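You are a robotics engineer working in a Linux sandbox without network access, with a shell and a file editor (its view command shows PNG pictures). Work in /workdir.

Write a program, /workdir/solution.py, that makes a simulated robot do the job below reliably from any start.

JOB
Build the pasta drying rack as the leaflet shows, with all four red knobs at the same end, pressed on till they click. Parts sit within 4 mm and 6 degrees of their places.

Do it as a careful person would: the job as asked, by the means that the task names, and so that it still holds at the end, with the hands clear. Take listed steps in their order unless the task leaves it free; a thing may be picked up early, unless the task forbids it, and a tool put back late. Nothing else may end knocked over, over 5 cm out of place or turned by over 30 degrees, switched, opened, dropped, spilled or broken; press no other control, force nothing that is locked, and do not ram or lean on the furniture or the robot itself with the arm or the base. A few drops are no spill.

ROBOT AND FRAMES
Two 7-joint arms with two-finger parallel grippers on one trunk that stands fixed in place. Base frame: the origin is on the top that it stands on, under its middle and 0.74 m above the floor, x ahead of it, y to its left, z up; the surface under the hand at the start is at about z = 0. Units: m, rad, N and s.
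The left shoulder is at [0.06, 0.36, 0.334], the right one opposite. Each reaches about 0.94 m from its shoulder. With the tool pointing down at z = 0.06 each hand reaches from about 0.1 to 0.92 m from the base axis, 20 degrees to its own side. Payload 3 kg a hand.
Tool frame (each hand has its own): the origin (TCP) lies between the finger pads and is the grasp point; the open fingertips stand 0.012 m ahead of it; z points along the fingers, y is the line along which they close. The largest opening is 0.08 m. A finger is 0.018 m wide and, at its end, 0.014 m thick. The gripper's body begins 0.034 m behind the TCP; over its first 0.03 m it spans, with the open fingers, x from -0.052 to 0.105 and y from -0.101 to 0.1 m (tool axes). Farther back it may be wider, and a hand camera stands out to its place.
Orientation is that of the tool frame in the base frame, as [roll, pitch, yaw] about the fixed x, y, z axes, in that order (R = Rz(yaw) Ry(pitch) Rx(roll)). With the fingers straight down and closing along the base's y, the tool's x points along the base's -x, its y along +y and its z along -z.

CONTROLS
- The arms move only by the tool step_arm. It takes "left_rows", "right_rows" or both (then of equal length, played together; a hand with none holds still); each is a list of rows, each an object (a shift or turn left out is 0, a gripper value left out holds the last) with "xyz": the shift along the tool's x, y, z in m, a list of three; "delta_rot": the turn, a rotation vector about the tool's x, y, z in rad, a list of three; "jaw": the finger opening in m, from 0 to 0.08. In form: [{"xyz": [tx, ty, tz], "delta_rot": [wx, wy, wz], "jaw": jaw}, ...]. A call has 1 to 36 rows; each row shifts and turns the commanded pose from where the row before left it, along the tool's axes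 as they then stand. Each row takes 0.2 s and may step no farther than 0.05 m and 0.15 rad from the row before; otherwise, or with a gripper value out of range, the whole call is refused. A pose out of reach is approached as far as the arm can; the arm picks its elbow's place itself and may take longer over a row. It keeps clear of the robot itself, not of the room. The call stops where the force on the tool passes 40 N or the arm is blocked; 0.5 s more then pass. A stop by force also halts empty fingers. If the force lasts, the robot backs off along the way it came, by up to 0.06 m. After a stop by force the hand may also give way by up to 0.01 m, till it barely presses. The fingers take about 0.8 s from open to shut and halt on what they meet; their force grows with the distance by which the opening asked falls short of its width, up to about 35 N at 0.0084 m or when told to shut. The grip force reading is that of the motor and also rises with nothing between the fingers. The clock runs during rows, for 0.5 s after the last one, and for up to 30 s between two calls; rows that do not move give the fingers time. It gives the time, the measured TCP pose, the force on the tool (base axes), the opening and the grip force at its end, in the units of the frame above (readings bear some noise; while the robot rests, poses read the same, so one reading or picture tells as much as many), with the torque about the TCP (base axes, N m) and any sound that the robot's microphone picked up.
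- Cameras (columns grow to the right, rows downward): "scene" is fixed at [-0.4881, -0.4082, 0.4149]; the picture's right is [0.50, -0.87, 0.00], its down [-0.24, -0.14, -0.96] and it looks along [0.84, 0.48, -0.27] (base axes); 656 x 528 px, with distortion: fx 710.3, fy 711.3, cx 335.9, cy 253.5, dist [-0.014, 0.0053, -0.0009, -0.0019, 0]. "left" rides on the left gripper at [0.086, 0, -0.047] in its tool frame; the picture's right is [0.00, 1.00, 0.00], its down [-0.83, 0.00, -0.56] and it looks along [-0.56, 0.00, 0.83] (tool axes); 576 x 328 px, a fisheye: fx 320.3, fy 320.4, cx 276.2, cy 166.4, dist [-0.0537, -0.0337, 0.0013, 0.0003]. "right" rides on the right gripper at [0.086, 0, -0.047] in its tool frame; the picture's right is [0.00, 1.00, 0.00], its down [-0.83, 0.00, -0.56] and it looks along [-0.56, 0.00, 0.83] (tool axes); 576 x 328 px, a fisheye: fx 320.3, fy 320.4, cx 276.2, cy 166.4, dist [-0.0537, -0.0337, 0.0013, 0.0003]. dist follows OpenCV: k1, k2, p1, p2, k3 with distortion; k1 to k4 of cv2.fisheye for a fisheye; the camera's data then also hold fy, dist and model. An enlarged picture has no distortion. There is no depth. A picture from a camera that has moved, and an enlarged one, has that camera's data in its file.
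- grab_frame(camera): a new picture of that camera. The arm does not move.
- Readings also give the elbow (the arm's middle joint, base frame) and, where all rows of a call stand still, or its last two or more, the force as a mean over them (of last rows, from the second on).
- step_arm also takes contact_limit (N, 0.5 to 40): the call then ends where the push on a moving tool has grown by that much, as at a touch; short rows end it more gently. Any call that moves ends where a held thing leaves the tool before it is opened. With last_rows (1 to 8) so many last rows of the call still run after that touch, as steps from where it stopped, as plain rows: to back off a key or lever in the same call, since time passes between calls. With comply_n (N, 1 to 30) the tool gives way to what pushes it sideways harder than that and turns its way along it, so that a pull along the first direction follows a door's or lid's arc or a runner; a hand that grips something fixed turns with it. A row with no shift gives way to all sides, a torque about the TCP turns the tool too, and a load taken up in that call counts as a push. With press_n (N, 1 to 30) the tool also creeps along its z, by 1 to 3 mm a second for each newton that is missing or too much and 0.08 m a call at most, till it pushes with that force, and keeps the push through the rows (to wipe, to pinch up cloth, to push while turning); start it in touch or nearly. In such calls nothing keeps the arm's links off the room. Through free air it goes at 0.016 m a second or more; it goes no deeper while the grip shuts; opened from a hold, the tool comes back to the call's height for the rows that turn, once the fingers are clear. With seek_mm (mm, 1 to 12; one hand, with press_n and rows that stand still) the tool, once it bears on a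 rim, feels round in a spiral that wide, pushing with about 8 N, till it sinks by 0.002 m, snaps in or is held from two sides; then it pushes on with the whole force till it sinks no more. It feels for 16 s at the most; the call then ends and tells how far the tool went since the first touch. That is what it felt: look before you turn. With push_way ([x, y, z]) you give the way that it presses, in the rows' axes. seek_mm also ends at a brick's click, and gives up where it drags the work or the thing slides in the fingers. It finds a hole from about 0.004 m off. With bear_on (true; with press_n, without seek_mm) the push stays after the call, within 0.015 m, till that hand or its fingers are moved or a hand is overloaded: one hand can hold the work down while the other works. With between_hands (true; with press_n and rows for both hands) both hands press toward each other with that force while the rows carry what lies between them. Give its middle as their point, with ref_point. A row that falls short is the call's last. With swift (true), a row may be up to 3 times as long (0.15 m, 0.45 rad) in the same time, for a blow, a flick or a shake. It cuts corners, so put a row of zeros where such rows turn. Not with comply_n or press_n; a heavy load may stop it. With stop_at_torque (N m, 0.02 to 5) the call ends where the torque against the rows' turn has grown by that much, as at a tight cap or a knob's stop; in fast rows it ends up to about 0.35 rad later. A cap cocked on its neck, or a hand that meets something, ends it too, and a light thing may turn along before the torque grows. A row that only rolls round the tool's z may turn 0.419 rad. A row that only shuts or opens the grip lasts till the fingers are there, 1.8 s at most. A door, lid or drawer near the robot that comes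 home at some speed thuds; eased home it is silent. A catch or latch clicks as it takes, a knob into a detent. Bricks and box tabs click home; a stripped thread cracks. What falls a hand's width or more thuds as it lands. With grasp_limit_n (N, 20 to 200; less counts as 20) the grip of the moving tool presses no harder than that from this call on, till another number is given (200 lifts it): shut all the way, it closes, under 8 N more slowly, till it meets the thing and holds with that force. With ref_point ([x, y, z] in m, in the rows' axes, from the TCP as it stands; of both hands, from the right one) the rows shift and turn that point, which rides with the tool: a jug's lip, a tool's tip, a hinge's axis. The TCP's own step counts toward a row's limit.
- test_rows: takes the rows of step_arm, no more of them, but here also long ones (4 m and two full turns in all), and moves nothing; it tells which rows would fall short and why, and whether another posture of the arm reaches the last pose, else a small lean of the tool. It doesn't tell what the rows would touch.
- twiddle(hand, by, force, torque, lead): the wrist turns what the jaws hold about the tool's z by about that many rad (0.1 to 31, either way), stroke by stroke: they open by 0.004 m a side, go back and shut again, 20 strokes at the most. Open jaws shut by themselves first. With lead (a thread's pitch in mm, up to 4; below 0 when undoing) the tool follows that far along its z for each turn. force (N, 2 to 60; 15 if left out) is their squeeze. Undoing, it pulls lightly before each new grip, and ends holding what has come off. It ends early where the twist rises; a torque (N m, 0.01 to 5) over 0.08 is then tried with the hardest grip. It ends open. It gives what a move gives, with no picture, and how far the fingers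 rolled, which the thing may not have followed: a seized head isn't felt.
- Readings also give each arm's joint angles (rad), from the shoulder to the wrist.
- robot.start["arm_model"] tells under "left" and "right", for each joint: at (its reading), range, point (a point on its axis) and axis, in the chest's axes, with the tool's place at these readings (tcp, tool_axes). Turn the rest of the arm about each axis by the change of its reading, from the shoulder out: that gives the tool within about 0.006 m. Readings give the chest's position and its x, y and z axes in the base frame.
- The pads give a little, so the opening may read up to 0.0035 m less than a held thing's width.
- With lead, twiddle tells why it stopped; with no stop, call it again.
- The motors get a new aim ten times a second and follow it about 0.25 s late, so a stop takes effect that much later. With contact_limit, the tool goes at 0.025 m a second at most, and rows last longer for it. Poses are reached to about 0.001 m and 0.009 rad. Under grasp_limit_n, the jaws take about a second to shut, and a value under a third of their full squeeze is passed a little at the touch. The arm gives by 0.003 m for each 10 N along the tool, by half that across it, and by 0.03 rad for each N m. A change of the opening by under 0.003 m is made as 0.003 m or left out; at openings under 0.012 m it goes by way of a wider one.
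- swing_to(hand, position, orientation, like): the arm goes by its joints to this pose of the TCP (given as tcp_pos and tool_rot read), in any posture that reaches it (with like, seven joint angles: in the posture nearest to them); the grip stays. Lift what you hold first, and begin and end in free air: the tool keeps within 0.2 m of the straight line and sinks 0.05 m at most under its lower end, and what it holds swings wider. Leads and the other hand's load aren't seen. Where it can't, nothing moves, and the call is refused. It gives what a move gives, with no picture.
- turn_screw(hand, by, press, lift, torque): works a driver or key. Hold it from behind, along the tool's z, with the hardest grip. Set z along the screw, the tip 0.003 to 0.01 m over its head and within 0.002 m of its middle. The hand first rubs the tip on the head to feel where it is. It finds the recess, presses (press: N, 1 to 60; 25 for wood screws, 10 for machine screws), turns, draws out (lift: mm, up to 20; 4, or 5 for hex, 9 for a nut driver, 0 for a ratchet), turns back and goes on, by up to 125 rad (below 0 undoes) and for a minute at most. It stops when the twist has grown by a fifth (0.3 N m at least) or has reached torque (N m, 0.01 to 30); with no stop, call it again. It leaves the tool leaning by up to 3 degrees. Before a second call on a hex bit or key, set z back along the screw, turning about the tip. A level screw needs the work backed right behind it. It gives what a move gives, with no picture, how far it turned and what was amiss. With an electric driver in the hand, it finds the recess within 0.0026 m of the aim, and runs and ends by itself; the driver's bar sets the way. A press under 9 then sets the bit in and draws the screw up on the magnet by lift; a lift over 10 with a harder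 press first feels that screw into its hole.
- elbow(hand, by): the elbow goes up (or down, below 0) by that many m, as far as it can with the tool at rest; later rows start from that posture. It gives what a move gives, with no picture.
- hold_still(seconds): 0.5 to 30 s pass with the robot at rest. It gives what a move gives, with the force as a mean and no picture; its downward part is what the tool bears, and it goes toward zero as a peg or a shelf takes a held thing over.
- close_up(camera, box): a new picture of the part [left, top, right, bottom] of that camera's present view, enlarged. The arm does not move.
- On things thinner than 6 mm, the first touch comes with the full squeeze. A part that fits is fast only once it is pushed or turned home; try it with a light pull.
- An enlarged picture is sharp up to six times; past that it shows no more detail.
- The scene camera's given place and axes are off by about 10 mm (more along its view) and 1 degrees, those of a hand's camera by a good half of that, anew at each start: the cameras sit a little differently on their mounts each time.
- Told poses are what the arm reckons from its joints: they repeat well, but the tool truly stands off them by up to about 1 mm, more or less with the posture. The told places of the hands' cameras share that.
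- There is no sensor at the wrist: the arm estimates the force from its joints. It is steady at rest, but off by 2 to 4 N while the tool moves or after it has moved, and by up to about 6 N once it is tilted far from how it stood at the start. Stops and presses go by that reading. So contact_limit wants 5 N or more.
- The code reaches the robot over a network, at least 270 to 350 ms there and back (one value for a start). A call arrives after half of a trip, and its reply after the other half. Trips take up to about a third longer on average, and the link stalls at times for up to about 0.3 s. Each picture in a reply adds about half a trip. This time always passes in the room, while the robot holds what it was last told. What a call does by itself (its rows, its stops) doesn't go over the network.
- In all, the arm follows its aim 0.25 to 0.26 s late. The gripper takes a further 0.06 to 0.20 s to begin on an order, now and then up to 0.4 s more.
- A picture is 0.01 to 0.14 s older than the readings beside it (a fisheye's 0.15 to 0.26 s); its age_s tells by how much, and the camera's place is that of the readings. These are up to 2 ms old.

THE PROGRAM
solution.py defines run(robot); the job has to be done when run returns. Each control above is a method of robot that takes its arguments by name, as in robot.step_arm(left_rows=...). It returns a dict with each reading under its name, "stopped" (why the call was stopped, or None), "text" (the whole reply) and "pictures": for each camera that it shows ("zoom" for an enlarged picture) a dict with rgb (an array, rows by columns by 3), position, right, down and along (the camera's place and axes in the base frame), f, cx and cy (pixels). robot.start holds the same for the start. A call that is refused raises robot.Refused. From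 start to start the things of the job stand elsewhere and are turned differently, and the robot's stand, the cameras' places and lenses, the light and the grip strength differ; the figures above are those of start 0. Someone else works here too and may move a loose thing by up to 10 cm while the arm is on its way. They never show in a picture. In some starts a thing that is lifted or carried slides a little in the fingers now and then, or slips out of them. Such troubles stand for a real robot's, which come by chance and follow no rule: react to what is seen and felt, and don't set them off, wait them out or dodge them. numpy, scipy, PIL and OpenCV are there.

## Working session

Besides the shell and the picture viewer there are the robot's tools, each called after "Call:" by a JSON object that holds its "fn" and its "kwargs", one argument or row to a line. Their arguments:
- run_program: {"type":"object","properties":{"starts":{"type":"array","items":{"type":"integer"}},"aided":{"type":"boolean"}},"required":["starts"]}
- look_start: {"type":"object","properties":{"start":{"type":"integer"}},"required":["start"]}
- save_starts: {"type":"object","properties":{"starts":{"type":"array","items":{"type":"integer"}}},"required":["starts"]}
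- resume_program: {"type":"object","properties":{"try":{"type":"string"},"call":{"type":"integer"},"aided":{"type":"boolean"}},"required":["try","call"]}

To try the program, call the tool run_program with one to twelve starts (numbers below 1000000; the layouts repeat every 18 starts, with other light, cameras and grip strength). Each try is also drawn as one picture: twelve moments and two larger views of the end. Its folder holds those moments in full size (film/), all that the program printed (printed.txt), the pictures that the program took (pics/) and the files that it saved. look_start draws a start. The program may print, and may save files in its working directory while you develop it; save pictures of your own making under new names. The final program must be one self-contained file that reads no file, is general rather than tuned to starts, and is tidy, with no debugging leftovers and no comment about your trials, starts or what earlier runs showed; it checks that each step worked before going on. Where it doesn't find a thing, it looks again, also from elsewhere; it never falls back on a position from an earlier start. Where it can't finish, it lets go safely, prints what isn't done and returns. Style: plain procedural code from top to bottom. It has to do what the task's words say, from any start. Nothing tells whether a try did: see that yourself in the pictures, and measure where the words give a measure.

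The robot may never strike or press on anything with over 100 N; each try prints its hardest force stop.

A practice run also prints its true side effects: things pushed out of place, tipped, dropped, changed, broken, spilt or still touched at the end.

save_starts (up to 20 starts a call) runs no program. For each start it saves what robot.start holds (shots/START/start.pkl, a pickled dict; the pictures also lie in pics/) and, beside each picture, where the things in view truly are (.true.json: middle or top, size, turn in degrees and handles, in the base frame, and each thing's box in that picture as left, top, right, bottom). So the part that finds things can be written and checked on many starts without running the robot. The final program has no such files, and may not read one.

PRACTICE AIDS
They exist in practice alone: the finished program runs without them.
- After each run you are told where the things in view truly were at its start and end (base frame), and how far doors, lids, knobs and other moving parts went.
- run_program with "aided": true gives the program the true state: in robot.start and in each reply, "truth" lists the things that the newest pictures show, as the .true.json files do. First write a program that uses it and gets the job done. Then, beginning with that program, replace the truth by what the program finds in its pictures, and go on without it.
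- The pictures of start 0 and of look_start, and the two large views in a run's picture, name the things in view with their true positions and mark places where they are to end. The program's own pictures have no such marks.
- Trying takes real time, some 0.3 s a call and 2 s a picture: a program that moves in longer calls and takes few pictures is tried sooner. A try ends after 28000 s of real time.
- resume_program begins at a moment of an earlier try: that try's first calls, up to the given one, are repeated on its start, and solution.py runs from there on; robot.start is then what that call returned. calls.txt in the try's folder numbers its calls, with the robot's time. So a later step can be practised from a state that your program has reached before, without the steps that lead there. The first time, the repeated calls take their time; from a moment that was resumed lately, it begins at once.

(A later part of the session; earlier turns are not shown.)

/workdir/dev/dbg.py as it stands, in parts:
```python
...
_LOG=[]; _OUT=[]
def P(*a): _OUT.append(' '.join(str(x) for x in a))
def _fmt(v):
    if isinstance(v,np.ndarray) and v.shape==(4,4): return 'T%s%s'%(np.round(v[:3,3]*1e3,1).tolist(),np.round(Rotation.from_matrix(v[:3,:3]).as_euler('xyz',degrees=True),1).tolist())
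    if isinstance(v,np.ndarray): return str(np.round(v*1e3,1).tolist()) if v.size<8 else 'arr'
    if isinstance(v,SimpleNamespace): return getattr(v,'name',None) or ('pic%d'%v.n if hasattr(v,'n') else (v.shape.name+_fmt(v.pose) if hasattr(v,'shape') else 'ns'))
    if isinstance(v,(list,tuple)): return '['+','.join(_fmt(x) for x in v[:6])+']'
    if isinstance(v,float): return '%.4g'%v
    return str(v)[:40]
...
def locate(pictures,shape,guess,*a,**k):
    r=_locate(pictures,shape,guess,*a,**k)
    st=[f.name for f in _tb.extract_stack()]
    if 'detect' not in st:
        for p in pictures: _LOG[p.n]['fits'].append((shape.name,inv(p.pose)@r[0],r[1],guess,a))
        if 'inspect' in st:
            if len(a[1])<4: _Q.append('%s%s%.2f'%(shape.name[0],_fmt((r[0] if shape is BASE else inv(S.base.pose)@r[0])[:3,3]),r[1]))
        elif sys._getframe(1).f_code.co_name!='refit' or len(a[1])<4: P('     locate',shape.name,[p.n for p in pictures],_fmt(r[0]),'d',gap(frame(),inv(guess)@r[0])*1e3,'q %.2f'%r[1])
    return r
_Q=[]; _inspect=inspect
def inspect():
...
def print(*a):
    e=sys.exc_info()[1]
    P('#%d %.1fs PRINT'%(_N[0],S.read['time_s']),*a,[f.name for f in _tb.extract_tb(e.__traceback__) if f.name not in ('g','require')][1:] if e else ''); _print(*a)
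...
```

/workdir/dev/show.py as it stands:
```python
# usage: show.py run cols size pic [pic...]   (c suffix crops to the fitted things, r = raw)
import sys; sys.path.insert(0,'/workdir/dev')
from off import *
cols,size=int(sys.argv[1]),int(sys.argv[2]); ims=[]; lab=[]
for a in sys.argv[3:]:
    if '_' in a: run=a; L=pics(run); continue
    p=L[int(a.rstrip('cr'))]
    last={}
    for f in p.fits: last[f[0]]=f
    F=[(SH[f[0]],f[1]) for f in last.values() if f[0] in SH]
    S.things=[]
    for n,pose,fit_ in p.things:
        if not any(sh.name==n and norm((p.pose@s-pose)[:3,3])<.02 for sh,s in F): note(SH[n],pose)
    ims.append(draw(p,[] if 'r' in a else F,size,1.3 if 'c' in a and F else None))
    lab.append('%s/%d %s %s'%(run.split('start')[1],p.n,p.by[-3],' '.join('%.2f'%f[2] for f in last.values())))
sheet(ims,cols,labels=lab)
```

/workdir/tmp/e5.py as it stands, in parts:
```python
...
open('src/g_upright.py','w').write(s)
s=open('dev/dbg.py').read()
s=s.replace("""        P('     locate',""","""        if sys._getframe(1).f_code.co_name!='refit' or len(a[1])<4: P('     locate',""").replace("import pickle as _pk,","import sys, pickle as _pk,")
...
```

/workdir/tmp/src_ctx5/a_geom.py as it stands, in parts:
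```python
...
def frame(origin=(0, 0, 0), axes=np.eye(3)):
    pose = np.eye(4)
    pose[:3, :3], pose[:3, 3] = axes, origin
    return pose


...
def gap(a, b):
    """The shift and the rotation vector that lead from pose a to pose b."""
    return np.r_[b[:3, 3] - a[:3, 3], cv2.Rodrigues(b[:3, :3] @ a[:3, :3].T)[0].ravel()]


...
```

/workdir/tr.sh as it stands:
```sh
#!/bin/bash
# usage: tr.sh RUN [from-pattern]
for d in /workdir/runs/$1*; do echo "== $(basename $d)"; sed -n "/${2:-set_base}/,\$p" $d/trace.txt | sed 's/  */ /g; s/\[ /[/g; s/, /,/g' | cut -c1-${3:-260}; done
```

Call:
{"fn": "run_program", "kwargs": {
  "starts": [37,38,41],
  "aided": true
}}

```text
start 37: the program ran to its end; ended at 1420 s after 748 calls; force stops 0; side effects: none; picture: runs/025_start37/film.png
truly, at the start (base frame, m): pasta rack base middle [0.352, 0.095, 0.019], turned -175.0 degrees; flour tray middle [0.425, -0.042, 0.018], turned 167.0 degrees; rack upright middle [0.388, -0.209, 0.094], turned -74.0 degrees; rack upright middle [0.407, -0.272, 0.094], turned -74.0 degrees; drying rod middle [0.237, 0.499, 0.027], turned 157.0 degrees; drying rod middle [0.284, 0.479, 0.027], turned 157.0 degrees; drying rod middle [0.331, 0.46, 0.027], turned 157.0 degrees; drying rod middle [0.376, 0.44, 0.027], turned -23.0 degrees; rod knob middle [0.266, -0.094, 0.021], turned 16.0 degrees; rod knob middle [0.283, -0.152, 0.021], turned 16.0 degrees; rod knob middle [0.323, -0.077, 0.021], turned 16.0 degrees; rod knob middle [0.34, -0.135, 0.021], turned 16.0 degrees; pasta rack leaflet middle [0.596, 0.356, 0.133], turned -90.0 degrees; upright board middle [0.376, -0.166, 0.015], turned -74.0 degrees; rod board middle [0.307, 0.47, 0.014], turned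 -113.0 degrees; gingham napkin middle [0.326, -0.468, 0.021], its own corners [[0.291, -0.417, 0.0], [0.237, -0.488, 0.0], [0.437, -0.566, 0.0], [0.397, -0.399, 0.0]], 32% lying open
truly, at the end (base frame, m): pasta rack base middle [0.37, 0.149, 0.019], turned -90.0 degrees; flour tray middle [0.37, 0.146, 0.04], turned -90.0 degrees; rack upright middle [0.369, 0.24, 0.094], turned 90.0 degrees; rack upright middle [0.37, 0.059, 0.094], turned 90.0 degrees; drying rod middle [0.436, 0.151, 0.159], turned -180.0 degrees; drying rod middle [0.391, 0.151, 0.159], turned -179.0 degrees; drying rod middle [0.348, 0.151, 0.159], turned -180.0 degrees; drying rod middle [0.304, 0.151, 0.159], turned -179.0 degrees; rod knob middle [0.392, 0.042, 0.159], turned 1.0 degrees; rod knob middle [0.437, 0.042, 0.159], turned 0.0 degrees; rod knob middle [0.305, 0.042, 0.159], turned 1.0 degrees; rod knob middle [0.348, 0.042, 0.159], turned 0.0 degrees; gingham napkin middle [0.326, -0.468, 0.021], its own corners [[0.291, -0.417, 0.0], [0.237, -0.488, 0.0], [0.437, -0.566, 0.0], [0.397, -0.399, 0.0]], 32% lying open; rod board middle [0.308, 0.469, 0.014], turned -113.0 degrees; pasta rack leaflet middle [0.596, 0.356, 0.133], turned -90.0 degrees
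Setback: the knob lies where it cannot be taken.
Setback: the knob is not where it was.
Setback: the knob has been moved.
Setback: the upright is not where it was.
Setback: the knob has been moved.
Setback: the knob is not where it was.
Setback: the rod is not where it was.
Setback: the rack does not stand true.
Setback: the rack does not stand true.
Setback: the rod is not where it was.
Setback: the rod is not where it was.
Setback: the knob is not where it was.
Setback: the upright is not where it was.
Giving up, as 8 tries have failed. Not done: truing up.

start 38: the program ran to its end; ended at 933 s after 463 calls; force stops 0; side effects: none; picture: runs/025_start38/film.png
truly, at the start (base frame, m): pasta rack base middle [0.237, -0.005, 0.019], turned 51.0 degrees; flour tray middle [0.393, -0.261, 0.018], turned -94.0 degrees; rack upright middle [0.315, -0.362, 0.094], turned -94.0 degrees; rack upright middle [0.31, -0.427, 0.094], turned -94.0 degrees; drying rod middle [0.242, 0.364, 0.027], turned 168.0 degrees; drying rod middle [0.291, 0.354, 0.027], turned 168.0 degrees; drying rod middle [0.34, 0.343, 0.027], turned 168.0 degrees; drying rod middle [0.389, 0.332, 0.027], turned -12.0 degrees; rod knob middle [0.242, -0.211, 0.021], turned -5.0 degrees; rod knob middle [0.237, -0.271, 0.021], turned -5.0 degrees; rod knob middle [0.301, -0.216, 0.021], turned -5.0 degrees; rod knob middle [0.297, -0.276, 0.021], turned -5.0 degrees; pasta rack leaflet middle [0.582, 0.263, 0.133], turned -88.0 degrees; rod board middle [0.315, 0.348, 0.014], turned -102.0 degrees
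truly, at the end (base frame, m): pasta rack base middle [0.375, 0.025, 0.019], turned 89.0 degrees; flour tray middle [0.376, 0.027, 0.04], turned -91.0 degrees; rack upright middle [0.374, -0.065, 0.094], turned -91.0 degrees; rack upright middle [0.377, 0.115, 0.094], turned -92.0 degrees; drying rod middle [0.241, 0.364, 0.027], turned 168.0 degrees; drying rod middle [0.291, 0.354, 0.027], turned 168.0 degrees; drying rod middle [0.352, 0.098, 0.159], turned 171.0 degrees; drying rod middle [0.31, 0.028, 0.159], turned 179.0 degrees; rod knob middle [0.242, -0.211, 0.021], turned -4.0 degrees; rod knob middle [0.237, -0.271, 0.021], turned -4.0 degrees; rod knob middle [0.301, -0.216, 0.021], turned -4.0 degrees; rod knob middle [0.297, -0.276, 0.021], turned -4.0 degrees; gingham napkin middle [0.326, -0.618, 0.021], its own corners [[0.291, -0.567, 0.0], [0.237, -0.638, 0.0], [0.437, -0.716, 0.0], [0.397, -0.549, 0.0]], 32% lying open; rod board middle [0.315, 0.348, 0.014], turned -102.0 degrees; upright board middle [0.319, -0.318, 0.015], turned -94.0 degrees; pasta rack leaflet middle [0.582, 0.263, 0.133], turned -88.0 degrees
Setback: the fingers missed the tray.
Setback: the rod has come out of the upright.
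Setback: no rod is where it seemed to be.
Setback: the rod missed its hole.
Setback: the rod missed its hole.
Setback: the upright is not where it was.
Setback: the rod missed its hole.
Setback: the rod missed its hole.
Setback: the rod missed its hole.
Giving up, as 8 tries have failed. Not done: rod 2, rod 3, rod 4, knob 1, knob 2, knob 3, knob 4, truing up.

start 41: the program ran to its end; ended at 1158 s after 622 calls; force stops 0; side effects: none; picture: runs/025_start41/film.png
truly, at the start (base frame, m): pasta rack base middle [0.337, 0.195, 0.019], turned -99.0 degrees; flour tray middle [0.442, -0.021, 0.018], turned -126.0 degrees; rack upright middle [0.328, -0.16, 0.094], turned -90.0 degrees; rack upright middle [0.328, -0.225, 0.094], turned -90.0 degrees; drying rod middle [0.245, 0.563, 0.027], turned 174.0 degrees; drying rod middle [0.295, 0.557, 0.027], turned 174.0 degrees; drying rod middle [0.346, 0.552, 0.027], turned 174.0 degrees; drying rod middle [0.395, 0.547, 0.027], turned -6.0 degrees; rod knob middle [0.243, -0.015, 0.021], turned 0.0 degrees; rod knob middle [0.243, -0.075, 0.021], turned 0.0 degrees; rod knob middle [0.303, -0.015, 0.021], turned 0.0 degrees; rod knob middle [0.303, -0.075, 0.021], turned 0.0 degrees; pasta rack leaflet middle [0.596, 0.498, 0.133], turned -85.0 degrees; upright board middle [0.328, -0.115, 0.015], turned -90.0 degrees; rod board middle [0.32, 0.555, 0.014], turned -96.0 degrees
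truly, at the end (base frame, m): pasta rack base middle [0.369, 0.195, 0.019], turned -90.0 degrees; flour tray middle [0.369, 0.196, 0.04], turned -90.0 degrees; rack upright middle [0.369, 0.284, 0.094], turned 90.0 degrees; rack upright middle [0.369, 0.105, 0.094], turned 90.0 degrees; drying rod middle [0.435, 0.196, 0.159], turned -180.0 degrees; drying rod middle [0.391, 0.196, 0.159], turned -180.0 degrees; drying rod middle [0.347, 0.197, 0.159], turned -180.0 degrees; drying rod middle [0.303, 0.197, 0.159], turned -180.0 degrees; rod knob middle [0.348, 0.088, 0.159], turned 0.0 degrees; rod knob middle [0.435, 0.087, 0.159], turned 0.0 degrees; rod knob middle [0.304, 0.088, 0.159], turned 1.0 degrees; rod knob middle [0.392, 0.087, 0.159], turned 0.0 degrees; gingham napkin middle [0.326, -0.418, 0.021], its own corners [[0.291, -0.367, 0.0], [0.237, -0.438, 0.0], [0.437, -0.516, 0.0], [0.397, -0.349, 0.0]], 32% lying open; pasta rack leaflet middle [0.596, 0.498, 0.133], turned -85.0 degrees; rod board middle [0.32, 0.555, 0.014], turned -96.0 degrees
Setback: the rod missed its hole.
Setback: the right hand found no place to look from.
The rack is built.
```

```bash
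cd /workdir && ./tr.sh 025_start38 fit_tray 190 | grep -v 'q 0.[0-3]' | grep -v 'examine\|pick ->' | head -75
```

```text
== 025_start38
#114 234.9s > fit_tray []
 locate tray [36,37] T[393.0,-261.1,9.9][-0.0,-0.7,85.4] d [-0.2 -0.3 -0.2 -0.4 -12.6 -5.5] q 0.85
#119 245.5s > pick [right,trayT[393.0,-261.1,9.9][-0.0,-0.7,85.4],[T[26.5,0.0,18.0][180.0,0.0,180.0],0.05,0.068,T[0.0,0.0,0.0][0.0,0.0,180.0]]]
 locate tray [38] T[393.0,-266.8,9.3][-0.0,-0.7,85.3] d [-5.8 -0.4 -0.4 0. 0.9 -1.8] q 0.64
#125 255.5s PRINT Setback: the fingers missed the tray. ['fit_tray','fetch','pick','take_hold','close_on']
#127 259.4s > find_rack []
 locate base [39] T[370.1,35.0,32.1][-0.0,0.0,-90.3] d [-0.6 -0.4 0.1 -0. 0. 2.8] q 0.96
 locate base [39] T[369.9,8.3,32.1][-0.0,0.0,-90.2] d [2.1 0.6 0.1 -0. 0. -4.3] q 0.63
 locate base [39] T[370.1,35.0,32.1][-0.0,-0.0,-90.3] d [-0.6 -0.8 0.1 -0. -0. -4.9] q 0.96
 locate base [39] T[358.6,327.3,32.2][0.0,0.0,-102.2] d [-1.5 -0.7 0.2 0.1 0. 5.1] q 0.48
 locate base [39] T[370.3,75.6,32.1][-0.0,-0.0,-90.4] d [-0.5 -0.8 0.1 -0. -0. 14.5] q 0.61
 locate base [39] T[347.8,276.2,32.1][0.0,-0.0,-101.8] d [0.5 -1.3 0.1 0. -0. -10.4] q 0.41
 locate base [39] T[401.7,8.1,32.0][-0.0,-0.0,-90.2] d [2.3 -1.2 0. -0. -0. -3.5] q 0.46
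 locate base [39] T[401.7,-9.3,32.1][-0.0,-0.0,-90.3] d [2. -1.2 0.1 -0. -0.1 -4.6] q 0.60
 locate base [39] T[426.9,248.4,32.0][-0.0,-0.0,-101.5] d [-0.4 -1.5 -0. -0. -0. -4.1] q 0.43
 locate base [39] T[545.5,210.3,32.0][0.0,0.0,-89.1] d [-0.1 0.2 0. 0.1 0. -6.8] q 0.40
 locate base [39] T[474.6,281.6,31.9][-0.0,-0.0,-101.9] d [1. -1.3 -0.1 -0. -0. -11.6] q 0.40
 inspect 40 b[369.8,35.2,32.0]0.96 u[-89.4,0.4,128.0]0.86 u[90.4,0.3,128.0]0.93
 #131 267.9s find_rack -> None
#131 267.9s > fit_tray []
#133 271.3s > survey [tray]
 #143 287.8s survey -> None
 locate tray [46,47] T[387.7,-339.4,9.9][-0.0,-0.7,85.4] d [-0. -0.1 -0.1 -0.5 -12.3 -6.4] q 0.87
#147 313.7s > pick [right,trayT[387.7,-339.4,9.9][-0.0,-0.7,85.4],[T[26.5,0.0,18.0][180.0,0.0,180.0],0.05,0.068,T[0.0,0.0,0.0][0.0,0.0,180.0]]]
 locate tray [48] T[387.9,-339.5,10.2][-0.0,-0.7,85.1] d [-0.1 -0.1 0.3 -0. -0.1 -5.6] q 0.86
 inspect 49 b[370.1,34.8,32.0]0.96 u[-89.7,0.5,128.0]0.88 u[90.3,0.3,128.0]0.91
 locate tray [49] T[370.6,36.2,32.9][0.0,0.2,-90.0] d [-0.7 0.2 0. -1.3 0. 3.5] q 0.99
 locate tray [49] T[370.6,36.3,32.9][-0.0,0.2,-89.9] d [-0. -0. 0. -1.1 0. 1.1] q 0.99
 #163 349.8s fit_tray -> None
CHECKPOINT 163
#163 349.8s > fit_rod [-0.066]
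 inspect 50 b[370.0,34.9,32.0]0.97 u[-89.7,0.5,128.0]0.85 u[90.3,0.3,128.0]0.90
 locate rod [51,52] T[408.8,425.8,27.2][0.0,0.2,-102.4] d [0.4 0.1 0.4 0. 2.7 0.2] q 0.76
#170 364.9s > pick [left,rodT[408.8,425.8,27.2][0.0,0.2,-102.4],[T[59.5,0.0,1.9][-180.0,15.0,-180.0],0.01,0.019,T[0.0,0.0,0.0][20.0,0.0,0.0]]]
 locate rod [53] T[409.2,425.3,27.3][-0.0,0.2,-102.4] d [0.3 0.5 0.1 -0. 0.1 0.3] q 0.87
 locate upright [54,55] T[371.2,124.6,160.6][0.1,0.1,-90.6] d [0.3 0.8 0.6 2.5 1.9 -6.6] q 0.80
 locate upright [54,55] T[371.2,124.6,160.6][0.1,0.1,-90.6] d [3.2 0.8 0.5 2.4 20.5 -6.5] q 0.81
 locate upright [54,55] T[371.2,124.6,160.7][0.2,0.1,-90.6] d [-2.6 0.8 0.7 2.8 -16.7 -6.6] q 0.81
 locate upright [54,55] T[371.2,124.6,160.6][0.2,0.1,-90.7] d [0.3 0.8 0.6 2.8 2. 27.7] q 0.79
 locate upright [54,55] T[371.2,124.6,160.6][0.2,0.1,-90.7] d [3.2 0.9 0.5 2.3 20.6 27.8] q 0.79
 locate upright [54,55] T[371.2,124.6,160.7][0.2,0.1,-90.7] d [-2.6 0.7 0.7 3.4 -16.5 27.7] q 0.80
 locate upright [54,55] T[371.2,124.6,160.6][0.1,0.1,-90.6] d [0.3 0.8 0.6 2.3 1.8 -40.9] q 0.82
 locate upright [54,55] T[371.2,124.6,160.8][0.2,0.2,-90.6] d [-5.4 0.8 0.7 3.1 -35.2 -6.7] q 0.81
 locate upright [54,55] T[371.2,124.7,160.6][0.1,0.1,-90.6] d [3.2 0.7 0.5 2.4 20.3 -40.8] q 0.83
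 locate upright [54,55] T[371.2,124.6,160.7][0.1,0.1,-90.6] d [-2.5 0.9 0.7 2.3 -16.8 -40.9] q 0.83
 locate upright [54,55] T[371.2,124.5,160.8][0.2,0.2,-90.7] d [-5.4 0.6 0.7 3.9 -35.1 27.6] q 0.80
 locate upright [54,55] T[371.2,124.6,160.8][0.2,0.2,-90.6] d [-5.4 1. 0.7 2.1 -35.3 -41. ] q 0.83
 locate upright [54,55] T[370.9,124.7,160.4][0.1,0.1,-90.5] d [-0.1 -0.3 -0.2 -1. -0.2 1.7] q 0.93
 locate rod [54,55] T[305.5,363.0,160.5][0.2,-0.1,-90.0] d [-0.6 -0.7 0.7 -0. -1.5 1.5] q 0.91
 steer True [0.2,-0.7,0.6] [0.2,0.5,-1.0] [0.1 2.1 0. ]
 locate upright [56] T[371.0,124.0,160.0][-0.0,0.6,-90.0] d [0.9 0.6 0. -0.3 10.7 4. ] q 0.87
 locate upright [56] T[371.0,124.0,160.0][-0.1,0.7,-90.0] d [-0. -0. 0. -0.7 0.7 0.4] q 0.87
 steer True [-0.2,0.6,0.4] [-0.2,0.0,0.3] [0.4 1. 1. ]
#197 418.6s > find_threaded [-0.066]
 locate rod [57,58] T[304.4,207.9,153.0][-0.0,-5.9,-89.8] d [-1.8 -1. -1.8 -0. -33.7 10.1] q 0.45
 locate rod [57,58] T[306.0,211.8,150.3][0.0,-6.7,-90.3] d [-6. 0.5 -1.3 -0. -13.5 0.2] q 0.73
 locate rod [57,58] T[301.3,203.4,155.1][-0.1,-5.1,-88.3] d [2.8 -0.3 0.1 -0. -19.8 -17.1] q 0.42
 locate rod [57,58] T[302.5,205.9,153.3][-0.1,-5.8,-89.0] d [0.2 1. 1.1 0. 2. -28.6] q 0.42
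 locate rod [57,58] T[308.4,209.9,151.7][0.2,-5.0,-92.5] d [-3.9 -1.3 -0.1 -0. 16.2 14.7] q 0.41
 #201 427.7s find_threaded -> None
 locate rod [59] T[307.1,211.3,150.4][0.0,-6.7,-90.6] d [0.5 1. 0. -0. -0.2 -4.4] q 0.93
 locate upright [60,61] T[370.3,-55.7,160.5][0.2,0.2,-90.3] d [0.6 0.8 0.5 3. 2.6 -0.4] q 0.97
 locate upright [60,61] T[370.3,-55.7,160.4][0.1,0.1,-90.3] d [-0. -0.1 -0.1 -0.5 -0.6 0.3] q 0.97
 locate rod [60,61] T[305.4,182.7,161.6][0.2,0.5,-90.3] d [-0.7 -0.2 2.1 0. 14. 1. ] q 0.76
 locate rod [60,61] T[305.3,182.4,154.2][0.2,-1.7,-90.3] d [-0.6 -0.3 3.2 0. 27.2 1.2] q 0.60
 locate rod [60,61] T[305.9,182.7,164.5][0.2,1.4,-90.5] d [-0.7 0.3 -3.4 0. -22.4 -1.6] q 0.71
 locate rod [60,61] T[305.8,181.8,142.4][0.2,-5.0,-90.3] d [-1. 0.1 -0.3 0. 22.3 0.3] q 0.49
 locate rod [60,61] T[305.6,182.3,176.0][0.2,4.9,-90.4] d [-0.9 -0.1 -0.3 0. -14.8 -0.2] q 0.59
 steer True [-0.5,0.8,-0.8] [-0.5,-0.3,-0.4] [-0.1 1.5 0.8]
 locate upright [62] T[369.8,-55.3,160.0][-0.1,0.1,-90.1] d [0.2 0.3 0. -1.1 2.4 2.4] q 0.95
 locate upright [62] T[369.8,-55.3,160.0][-0.1,0.1,-90.1] d [-0. -0. 0. -0.3 0.2 0.2] q 0.95
 steer True [-0.2,-1.1,0.1] [-0.2,-0.0,-0.4] [0.4 2.5 -0.3]
 #228 475.5s fit_rod -> None
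CHECKPOINT 228
```

```bash
cd /workdir && ./tr.sh 025_start41 fit_rod 190 | grep -v 'q 0.[0-3]' | grep -v 'examine\|pick ->' | grep -B22 -A6 'missed its' | head -60; ./tr.sh 025_start41 fit_rod 190 | grep -B8 -A3 'no place'
```

```text
 locate upright [46] T[370.3,284.1,160.0][-0.0,0.1,-89.8] d [0. 0. -0. -0. 0. 0.] q 0.96
 steer True [-1.0,-0.3,-0.1] [-1.0,-1.5,0.1] [0.6 1. -0.1]
#170 333.5s > find_threaded [-0.066]
 locate rod [47,48] T[303.7,372.0,151.8][-0.0,-6.1,-90.2] d [-5.7 -1.1 -2.4 -0. -37.2 2.4] q 0.57
 locate rod [47,48] T[304.4,371.8,149.8][0.0,-6.8,-90.4] d [-5.7 -0.4 -1.6 -0. -14.6 -1.7] q 0.68
 locate rod [47,48] T[300.7,365.1,154.1][-0.1,-5.2,-88.7] d [1.3 -0.1 -0.7 -0. -20.6 -23.3] q 0.49
 locate rod [47,48] T[301.5,372.0,151.8][-0.1,-6.1,-89.4] d [-5.8 1.1 0.5 0. -2.5 -36.6] q 0.48
 locate rod [47,48] T[309.0,366.7,153.2][0.1,-5.9,-92.0] d [-0.5 0.2 -1.4 0. -33.4 23.7] q 0.44
 locate rod [47,48] T[307.0,371.4,150.3][0.1,-6.7,-91.4] d [-5.3 -2.1 -1.2 -0. -12.6 34.6] q 0.54
 #174 342.4s find_threaded -> None
 locate rod [49] T[304.3,371.4,149.9][0.0,-6.9,-90.4] d [0.4 -0.1 0. -0. -0.2 0.5] q 0.91
 locate upright [50,51] T[369.3,104.0,159.2][-0.1,-0.1,-89.3] d [0.7 -0.3 -0.8 -2.3 -1.6 11.5] q 0.95
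 locate upright [50,51] T[369.4,103.8,159.3][-0.1,-0.0,-89.3] d [0.2 0.1 0.1 1.2 1.5 -0.7] q 0.98
 locate rod [50,51] T[304.4,341.0,159.9][0.1,0.3,-90.4] d [-0.3 -0. 0.4 -0. 6.6 -0.7] q 0.81
 locate rod [50,51] T[302.9,340.7,151.6][0.1,-2.1,-89.9] d [-0.3 -0.1 0.4 -0. 15. -1.4] q 0.68
 locate rod [50,51] T[305.9,341.0,166.8][0.1,2.4,-90.8] d [-0.3 0. -1. 0. -8.5 0.3] q 0.81
 locate rod [50,51] T[301.5,340.1,142.9][0.1,-4.7,-89.4] d [-0.4 -0.1 -0.1 -0. 22.1 -1.9] q 0.52
 locate rod [50,51] T[307.4,340.7,175.9][0.1,5.2,-91.3] d [-0.6 0.1 -0.3 -0. -12. 1.6] q 0.56
 locate rod [50,51] T[300.0,339.1,134.4][0.0,-7.1,-89.0] d [-0.7 -0.2 -0.4 -0. 30.8 -2.9] q 0.43
 steer True [-0.3,-0.7,-0.2] [-0.3,0.4,0.2] [-0.9 -0.3 -0.1]
 locate upright [52] T[369.6,96.1,159.8][-0.0,3.2,-89.6] d [2.9 -0. -0. -0.5 17.8 6.6] q 0.97
 locate upright [52] T[369.6,96.1,159.8][-0.0,3.3,-89.5] d [-0. -0. -0. -0.5 0.8 0.4] q 0.97
#198 385.1s PRINT Setback: the rod missed its hole. ['fit_rod','enter_hole']
#200 387.2s > find_rack []
#201 389.7s PRINT Setback: the right hand found no place to look from. ['find_rack','look_down','look']
#203 391.9s > find_rack []
 locate base [53] T[368.9,193.8,32.0][0.0,0.0,-89.7] d [1. -0.6 0. 0. 0.1 3.9] q 0.86
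 locate base [53] T[368.8,224.8,31.9][0.0,0.0,-89.7] d [-4.8 -0.4 -0.1 0. 0.1 4.5] q 0.60
 locate base [53] T[368.9,193.8,32.0][0.0,0.0,-89.7] d [0.6 -0.2 0. 0. 0.1 5.1] q 0.85
 locate upright [52] T[364.7,106.3,160.0][-0.0,-2.0,-89.5] d [1.3 -4.9 0. -0.7 -14.8 7.7] q 0.27
 locate upright [52] T[367.0,101.2,160.0][0.5,0.1,-86.1] d [3.5 -2.7 -0. 9.5 1.8 31.5] q 0.27
 locate upright [52] T[366.6,100.6,160.0][0.5,1.0,-86.6] d [1.1 -3. 0. 7.9 -1.5 22.5] q 0.26
 locate upright [52] T[364.9,106.3,160.0][-0.4,-1.9,-89.0] d [1.1 -4.8 0. -7. -13.3 -18.6] q 0.25
 locate upright [52] T[369.6,96.1,159.8][-0.0,3.2,-89.6] d [2.9 -0. -0. -0.5 17.8 6.6] q 0.97
 locate upright [52] T[369.6,96.1,159.8][-0.0,3.3,-89.5] d [-0. -0. -0. -0.5 0.8 0.4] q 0.97
#198 385.1s PRINT Setback: the rod missed its hole. ['fit_rod','enter_hole']
#200 387.2s > find_rack []
#201 389.7s PRINT Setback: the right hand found no place to look from. ['find_rack','look_down','look']
#203 391.9s > find_rack []
 locate base [53] T[368.9,193.8,32.0][0.0,0.0,-89.7] d [1. -0.6 0. 0. 0.1 3.9] q 0.86
 locate base [53] T[368.8,224.8,31.9][0.0,0.0,-89.7] d [-4.8 -0.4 -0.1 0. 0.1 4.5] q 0.60
```

```bash
cd /workdir && python3 - <<'EOF'
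s=open('dev/dbg.py').read()
s=s.replace("""    if 'detect' not in st:
""","""    if 'detect' not in st and sys._getframe(1).f_code.co_name not in ('best_fit','find_rack'):
""")
s=s.replace("""_Q=[]; _inspect""","""_best_fit=best_fit
def best_fit(pictures,shape,trials,*a):
    r=_best_fit(pictures,shape,trials,*a)
    if sys._getframe(1).f_code.co_name!='refit':
        for p in pictures: _LOG[p.n]['fits'].append((shape.name,inv(p.pose)@r[0],r[1],trials[0],a))
        P('     best',shape.name,[p.n for p in pictures],_fmt(r[0]),'d',gap(frame(),inv(trials[0])@r[0])*1e3,'q %.2f'%r[1])
    return r
_Q=[]; _inspect""")
open('dev/dbg.py','w').write(s)
EOF
./tr.sh 025_start38 'CHECKPOINT 228' 170 | grep -v 'examine\|pick ->' | python3 -c "
import sys,re
prev=None;best=None
for l in sys.stdin:
    m=re.match(r' locate (\w+ \[[\d,]+\]).* q ([\d.]+)',l)
    k=m and m.group(1)
    if k!=prev and best: print(best[1],end=''); best=None
    if m:
        if not best or float(m.group(2))>=best[0]: best=(float(m.group(2)),l)
    else: print(l,end='')
    prev=k
" | head -48; python3 dev/show.py 3 500 025_start41 50r 51r 025_start38 69r 70r 71r 72r
```

```text
== 025_start38
CHECKPOINT 228
#228 475.5s > fit_rod [-0.022]
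 inspect 63 b[369.6,34.8,32.0]0.91 u[-84.4,0.2,127.9]0.85 u[90.4,0.3,128.0]0.89 r[-95.8,-66.1,128.1]0.94
 locate rod [64,65] T[359.9,436.5,27.3][0.0,0.0,-102.2] d [0.1 -0. 0.2 -0. 0.7 -0.2] q 0.72
#236 495.7s > pick [left,rodT[359.9,436.5,27.3][0.0,0.0,-102.2],[T[59.5,0.0,1.9][-180.0,15.0,-180.0],0.01,0.019,T[0.0,0.0,0.0][10.0,0.0,0.0]]]
 locate rod [66] T[360.2,435.9,27.4][-0.0,0.0,-102.4] d [0.5 0.4 0.1 0. -0. -3. ] q 0.76
 locate upright [67,68] T[370.0,119.0,160.4][0.1,2.3,-90.2] d [0. -0.1 0. -0.4 -0.3 -0. ] q 0.84
 locate rod [67,68] T[347.8,356.7,160.3][0.4,-0.1,-90.0] d [-0.5 -1. 0.5 -0. 0. 3.4] q 0.87
 steer True [-0.4,-0.2,0.7] [-0.4,0.0,0.9] [-0.1 2.3 -0.2]
 locate upright [69] T[370.0,119.4,159.9][0.0,2.3,-90.1] d [-0. -0. 0. 0.1 0.1 -0. ] q 0.91
 steer True [0.2,-0.0,0.5] [0.2,-0.5,0.4] [-0.5 4.3 3.4]
#263 547.0s > find_threaded [-0.022]
 locate rod [70,71] T[343.9,206.1,151.8][-0.2,-6.1,-87.8] d [-1. -0. 0.2 -0. -2.1 -13.1] q 0.44
#267 555.5s PRINT Setback: the rod has come out of the upright. ['fit_rod','find_threaded']
#269 558.6s > find_rack []
 locate base [72] T[369.7,34.1,32.1][0.0,0.0,-90.2] d [-0.3 -0.5 0.1 0. 0.1 -3.8] q 0.93
 inspect 73 b[369.7,35.0,32.0]0.97 u[-90.2,-0.0,128.0]0.86 u[90.3,0.3,128.1]0.83 r[-99.0,-66.2,128.1]0.91
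 #274 569.1s find_rack -> None
#274 569.1s > fit_rod [-0.022]
 inspect 74 b[369.7,34.9,32.0]0.94 u[-90.3,-0.0,128.0]0.85 u[90.3,0.4,128.0]0.86 r[-99.1,-66.2,128.1]0.90
#276 571.7s > survey [rod]
 #286 589.7s survey -> None
#289 601.4s > survey [rod]
 #298 614.7s survey -> None
#301 627.6s > survey [rod]
 #310 643.1s survey -> None
#312 651.4s PRINT Setback: no rod is where it seemed to be. ['fit_rod','thread_rod','fetch','next_loose']
#314 654.3s > find_rack []
 locate base [90] T[370.6,34.4,31.8][0.0,0.0,-89.9] d [0.5 1. -0.2 0.1 0. 4.8] q 0.88
 inspect 91 b[370.2,35.0,32.0]0.89 u[-90.0,-0.0,128.0]0.89 u[90.4,0.0,128.0]0.92 r[-99.1,-66.5,128.1]0.87
 #318 659.8s find_rack -> None
#318 659.8s > fit_rod [-0.022]
 inspect 92 b[369.8,35.0,32.0]0.95 u[-90.2,0.2,128.0]0.89 u[90.5,0.1,128.0]0.92 r[-99.3,-66.4,128.1]0.91
#320 661.6s > survey [rod]
 #330 679.0s survey -> None
 locate rod [97,98] T[310.9,447.1,27.1][0.0,-0.1,-102.2] d [0.3 0. -0.1 -0. -1.9 -0.5] q 0.77
#335 699.0s > pick [left,rodT[310.9,447.1,27.1][0.0,-0.1,-102.2],[T[59.0,0.0,1.7][180.0,-30.0,-0.0],0.01,0.019,T[0.0,0.0,0.0][10.0,0.0,0.0]]]
 locate rod [99] T[310.9,447.1,27.1][0.0,-0.1,-102.3] d [0. 0.1 0. 0. 0.1 -2.3] q 0.74
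 locate upright [100,101] T[372.7,118.9,160.7][-0.6,2.4,-90.3] d [-2.5 2.8 0.8 -10.4 -15.5 -37.6] q 0.84
 locate rod [100,101] T[347.6,362.6,162.2][0.0,0.6,-90.1] d [0.1 -1.1 -1.8 -0.1 -41.7 9. ] q 0.67
 steer True [-0.3,-0.4,-0.2] [-0.3,-0.4,-0.0] [-0.7 2.5 0.2]
 locate upright [102] T[376.4,115.3,159.8][-2.3,3.3,-90.1] d [-0.1 0.1 0. -8.6 3.6 3.8] q 0.80
#356 739.6s PRINT Setback: the rod missed its hole. ['fit_rod','thread_rod','enter_hole']
#358 742.9s > find_rack []
 locate base [103] T[369.4,38.7,32.0][-0.0,0.0,-90.0] d [-3.8 -0.4 0. -0. 0. 1.9] q 0.89
 inspect 104 b[369.9,33.2,32.0]0.96 u[-90.6,-0.2,128.0]0.85 u[89.9,0.0,128.0]0.82 r[-99.3,-66.3,128.1]0.91
 #363 754.7s find_rack -> None
```

View /workdir/tmp/m.png

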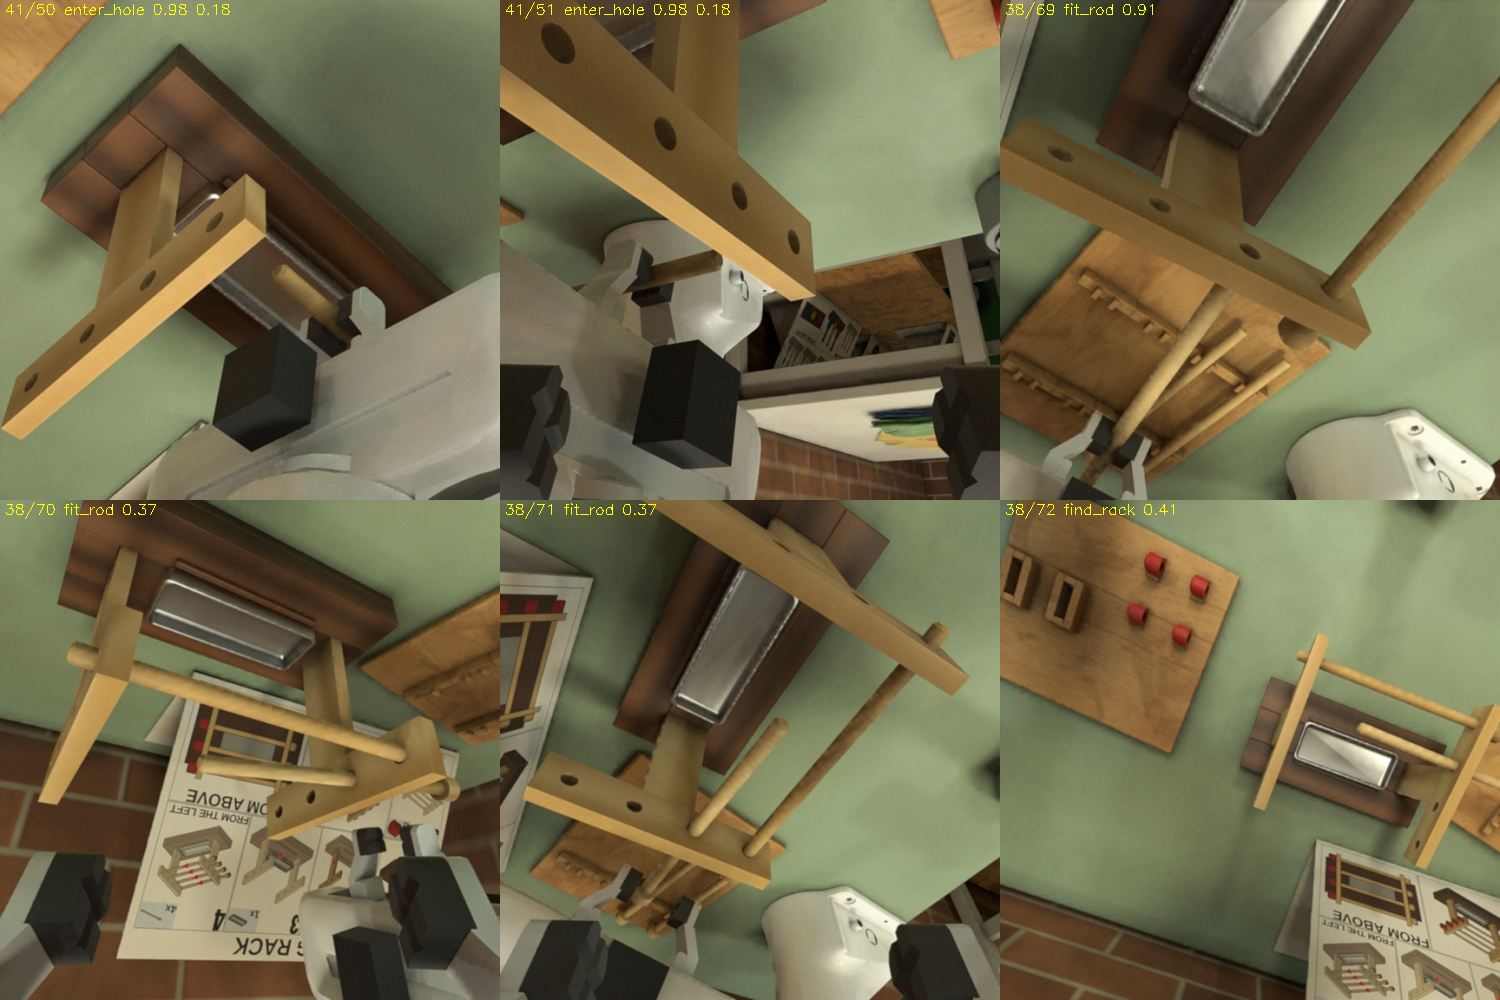

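```bash
cd /workdir && cat > dev/sq.py <<'EOF'
import sys,re
prev=None;best=None
for l in sys.stdin:
    m=re.match(r' locate (\w+ \[[\d,]+\]).* q ([\d.]+)',l)
    k=m and m.group(1)
    if k!=prev and best: print(best[1],end=''); best=None
    if m:
        if not best or float(m.group(2))>=best[0]: best=(float(m.group(2)),l)
    elif '-> None' not in l and 'examine' not in l: print(l,end='')
    prev=k
EOF
./tr.sh 025_start37 'fit_knob' 330 | python3 dev/sq.py | sed 's/\(> pick.\{70\}\).*/\1/; s/\(> lay_fingers.\{7\}\).*/\1/' | head -64
```

```text
== 025_start37
#393 780.4s > fit_knob [-0.066]
 inspect 92 b[370.3,162.1,32.0]0.78 u[-72.1,-0.7,127.0]0.74 u[102.8,-0.6,127.5]0.77 r[-96.8,-65.7,128.0]0.63 r[-98.4,-22.0,128.0]0.51 r[-95.8,20.7,128.0]0.61 r[-95.7,65.5,127.9]0.54
 locate knob [93,94] T[323.3,-77.3,19.9][-0.0,0.1,-73.5] d [-0.2 0. 0.2 0. 1.1 1.1] q 0.97
#405 807.8s PRINT Setback: the knob lies where it cannot be taken. ['fit_knob','slip_knob_on','fetch','rehandle']
#407 817.9s > find_rack []
 locate base [96] T[369.5,164.4,31.8][0.0,-0.0,-89.9] d [-2.4 -0.8 -0.2 0. -0. -0.4] q 0.95
 inspect 97 b[369.9,148.5,32.0]0.81 u[-87.3,-0.2,128.0]1.00 u[88.9,-0.6,128.0]0.72 r[-97.6,-65.3,128.0]0.92 r[-99.3,-21.6,128.0]0.64 r[-96.2,21.0,128.0]0.76 r[-95.9,65.8,127.9]0.93
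#411 827.1s > fit_knob [-0.066]
 inspect 98 b[370.5,148.9,32.0]0.82 u[-85.9,-4.0,128.0]0.69 u[89.3,-4.4,128.0]0.63 r[-97.3,-65.6,128.0]0.95 r[-99.1,-21.9,128.0]0.73 r[-96.1,21.0,128.0]0.84 r[-95.8,65.8,127.9]0.81
 locate knob [99,100] T[323.2,-77.2,20.0][-0.0,0.1,-73.6] d [-0.2 -0.1 0.2 0. 1.3 0.8] q 0.98
#417 840.9s > pick [right,knobT[323.2,-77.2,20.0][-0.0,0.1,-73.6],[T[2.0,0.0,8.0][180.0,
 locate knob [101] T[323.2,-77.5,20.1][-0.0,0.1,-73.4] d [0.3 -0.1 0.1 -0. 0.1 3.5] q 0.94
 locate upright [102,103] T[369.7,59.3,160.3][0.2,-0.2,-89.7] d [0. 0.2 -0.1 1.3 0.7 0.8] q 0.78
 locate knob [102,103] T[300.6,-7.8,161.3][-0.1,-0.2,-89.8] d [0.3 0.4 1. 0. -3.6 -0.3] q 0.81
#430 864.2s > lay_fingers [left,
 steer True [1.0,0.2,-0.3] [-1.3 -2.9 -0.5]
#441 883.0s > lay_fingers [right
 #448 891.4s step_arm l F[1.4 10. -1.1] M[-0.03,-0.1,0.03] p[301.2,272.4,165.5] w0.0 r F[-0.6 -7.9 1.3] M[0.05,-0.01,-0.13] p[304.6,20.3,162.4] w0.0
 #449 892.4s step_arm l F[1.3 11.4 -1.2] M[-0.01,-0.09,0.02] p[301.2,272.7,165.5] w0.0 r F[-0.7 -9.4 1.5] M[-0.03,-0.07,-0.13] p[304.5,20.8,162.4] w0.0
 #450 893.4s step_arm ['heard: snap'] l F[1.4 11.8 -0.8] M[0.05,-0.12,0.0] p[301.2,272.9,165.6] w0.0 r F[-1. -10.6 4. ] M[0.05,-0.04,-0.09] p[304.6,21.7,162.5] w0.0
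CHECKPOINT 451
#451 896.6s > fit_knob [-0.022]
 inspect 104 b[370.5,148.9,32.0]0.85 u[-85.4,-0.4,127.9]0.71 u[89.4,-4.2,128.0]0.62 r[-95.4,-66.6,128.0]0.86 r[-99.1,-21.7,128.0]0.71 r[-96.1,21.1,128.0]0.88 r[-95.7,65.9,127.9]0.79 k[106.0,-66.4,128.1]0.47
#455 905.0s PRINT Setback: the knob is not where it was. ['fit_knob','inspect','inspect','refit']
#457 908.5s > find_rack []
 locate base [105] T[370.3,148.6,31.9][0.0,0.0,-89.9] d [0.9 -1.6 -0.1 0. 0. 2. ] q 0.87
 inspect 106 b[370.3,148.4,32.0]0.89 u[-86.2,-0.2,128.0]0.74 u[88.7,-0.4,128.1]0.67 r[-96.1,-66.7,128.0]0.76 r[-99.7,-21.9,128.0]0.71 r[-97.1,20.9,128.0]0.89 r[-96.5,65.8,127.9]0.87 k[107.5,-65.6,128.1]0.89
#461 914.1s > fit_knob [-0.022]
 inspect 107 b[370.3,148.5,32.0]0.88 u[-86.0,-0.2,128.0]0.75 u[88.8,-0.3,128.0]0.71 r[-96.1,-66.7,128.0]0.76 r[-99.6,-22.0,128.0]0.72 r[-97.0,20.8,128.0]0.88 r[-96.5,65.7,127.9]0.80 k[107.6,-65.5,128.1]0.85
 locate knob [108,109] T[340.5,-134.9,20.1][0.0,0.0,-73.6] d [-0.1 -0.3 -0.6 0. 0.5 -0.7] q 0.99
#467 925.9s > pick [right,knobT[340.5,-134.9,20.1][0.0,0.0,-73.6],[T[2.0,0.0,8.0][180.0,
 locate knob [110] T[340.3,-134.9,20.2][0.0,0.0,-73.5] d [-0. -0.1 0.1 0. 0.1 0.9] q 0.98
 locate upright [111,112] T[369.9,59.2,159.6][0.0,-0.1,-89.9] d [-0.4 0.3 0.4 2. -1. 2.1] q 0.74
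 locate knob [111,112] T[348.7,-7.8,160.8][-0.1,0.7,-89.9] d [0.7 0.5 0.1 -0. -40.8 -0.6] q 0.77
#480 951.1s > lay_fingers [left,
 steer True [0.8,-0.6,-0.1] [-0.1 -1.3 -0.2]
#491 969.2s > lay_fingers [right
 #500 979.8s step_arm l F[0.1 10.4 -2.1] M[-0.22,0.05,0.13] p[348.0,269.8,163.1] w0.0 r F[-0.9 -9. 1.5] M[0.01,-0.1,0.03] p[348.5,20.8,162.1] w0.0
 #501 980.9s step_arm l F[-0.1 12.3 -2. ] M[-0.25,0.02,0.13] p[347.9,270.2,163.1] w0.0 r F[-1.2 -10.6 2.5] M[-0.01,-0.07,0.04] p[348.5,21.3,162.1] w0.0
 #502 981.9s step_arm l F[-0.2 14.6 -0.8] M[-0.16,0.08,0.09] p[348.5,270.0,163.1] w0.0 r F[-0.7 -13.4 3. ] M[-0.01,-0.07,0.05] p[348.1,21.2,162.1] w0.0
 #503 982.9s step_arm ['heard: snap'] l F[-0.4 16. -0.6] M[-0.15,0.02,0.03] p[347.9,270.1,163.1] w0.0 r F[-1. -14.4 4.1] M[0.0,0.01,0.09] p[348.6,22.4,162.2] w0.0
CHECKPOINT 504
#504 986.1s > fit_knob [0.022]
 inspect 113 b[370.1,148.8,32.0]0.88 u[-86.2,-0.3,128.0]0.74 u[88.9,-0.1,128.0]0.69 r[-96.1,-66.8,128.0]0.77 r[-96.6,-22.1,127.9]0.63 r[-97.1,20.7,128.0]0.89 r[-96.7,65.7,127.9]0.85 k[107.6,-65.5,128.1]0.82 k[107.0,-22.9,127.5]0.89
 locate knob [114,115] T[265.8,-94.5,20.7][0.0,0.0,-73.5] d [-0.1 -0. -0.2 0. 0.7 1.6] q 0.98
#512 1001.0s > pick [right,knobT[265.8,-94.5,20.7][0.0,0.0,-73.5],[T[2.0,0.0,8.0][180.0,0
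 locate knob [116] T[265.7,-94.5,20.8][-0.0,0.0,-73.4] d [-0. -0.2 0.2 -0. 0.2 0.7] q 0.97
 locate upright [117,118] T[369.9,59.7,159.9][0.1,-0.0,-90.0] d [0.2 -0.3 -0.3 0.1 3.3 -0.5] q 0.78
 locate knob [117,118] T[392.7,-7.8,160.1][0.2,1.7,-89.8] d [0.9 0.2 -0.5 -0. -73.2 -0.8] q 0.83
#526 1026.0s > lay_fingers [left,
 steer True [0.9,0.6,-0.5] [-0.3 1.1 1.1]
#537 1044.1s > lay_fingers [right
 #546 1054.4s step_arm l F[1. 10.5 0. ] M[-0.25,0.06,-0.2] p[391.7,270.3,162.2] w0.0 r F[-1.3 -8.8 2.2] M[-0.02,-0.18,-0.04] p[392.7,21.8,162.3] w0.0
 #547 1055.4s step_arm l F[-0.2 12.8 -1.6] M[-0.18,-0.18,-0.22] p[391.1,269.7,163.2] w0.0 r F[-0.9 -10.6 2.4] M[-0.02,-0.15,-0.02] p[392.6,21.4,162.2] w0.0
 #548 1056.5s step_arm ['heard: snap'] l F[0. 13.8 -1.3] M[-0.04,-0.21,-0.19] p[391.1,269.8,163.1] w0.0 r F[-0.7 -13. 2.3] M[0.0,-0.15,0.03] p[392.7,22.4,162.8] w0.0
CHECKPOINT 549
#549 1059.7s > fit_knob [0.066]
 inspect 119 b[370.1,149.0,32.0]0.90 u[-86.0,-0.3,128.0]0.75 u[89.3,-0.2,128.1]0.70 r[-96.0,-66.7,128.0]0.77 r[-95.8,-22.1,127.9]0.65 r[-96.2,20.7,128.0]0.79 r[-96.5,65.7,127.9]0.85 k[108.0,-65.4,128.1]0.82 k[107.4,-22.9,127.5]0.87 k[107.1,21.5,128.0]0.81
 locate knob [120,121] T[283.1,-152.0,20.6][-0.0,-0.0,-73.7] d [0.2 -0. 0.6 -0. -0.7 0.2] q 0.92
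#558 1079.8s > pick [left,knobT[283.1,-152.0,20.6][-0.0,-0.0,-73.7],[T[0.0,0.0,6.0][-180.
 locate knob [122] T[281.9,-152.4,20.9][-0.0,-0.0,-73.4] d [0. -1.3 0.2 -0. -0.1 5. ] q 0.51
#562 1086.3s PRINT Setback: the knob has been moved. ['fit_knob','slip_knob_on','fetch','rehandle','pick','take_hold','close_on']
#564 1088.7s > find_rack []
```

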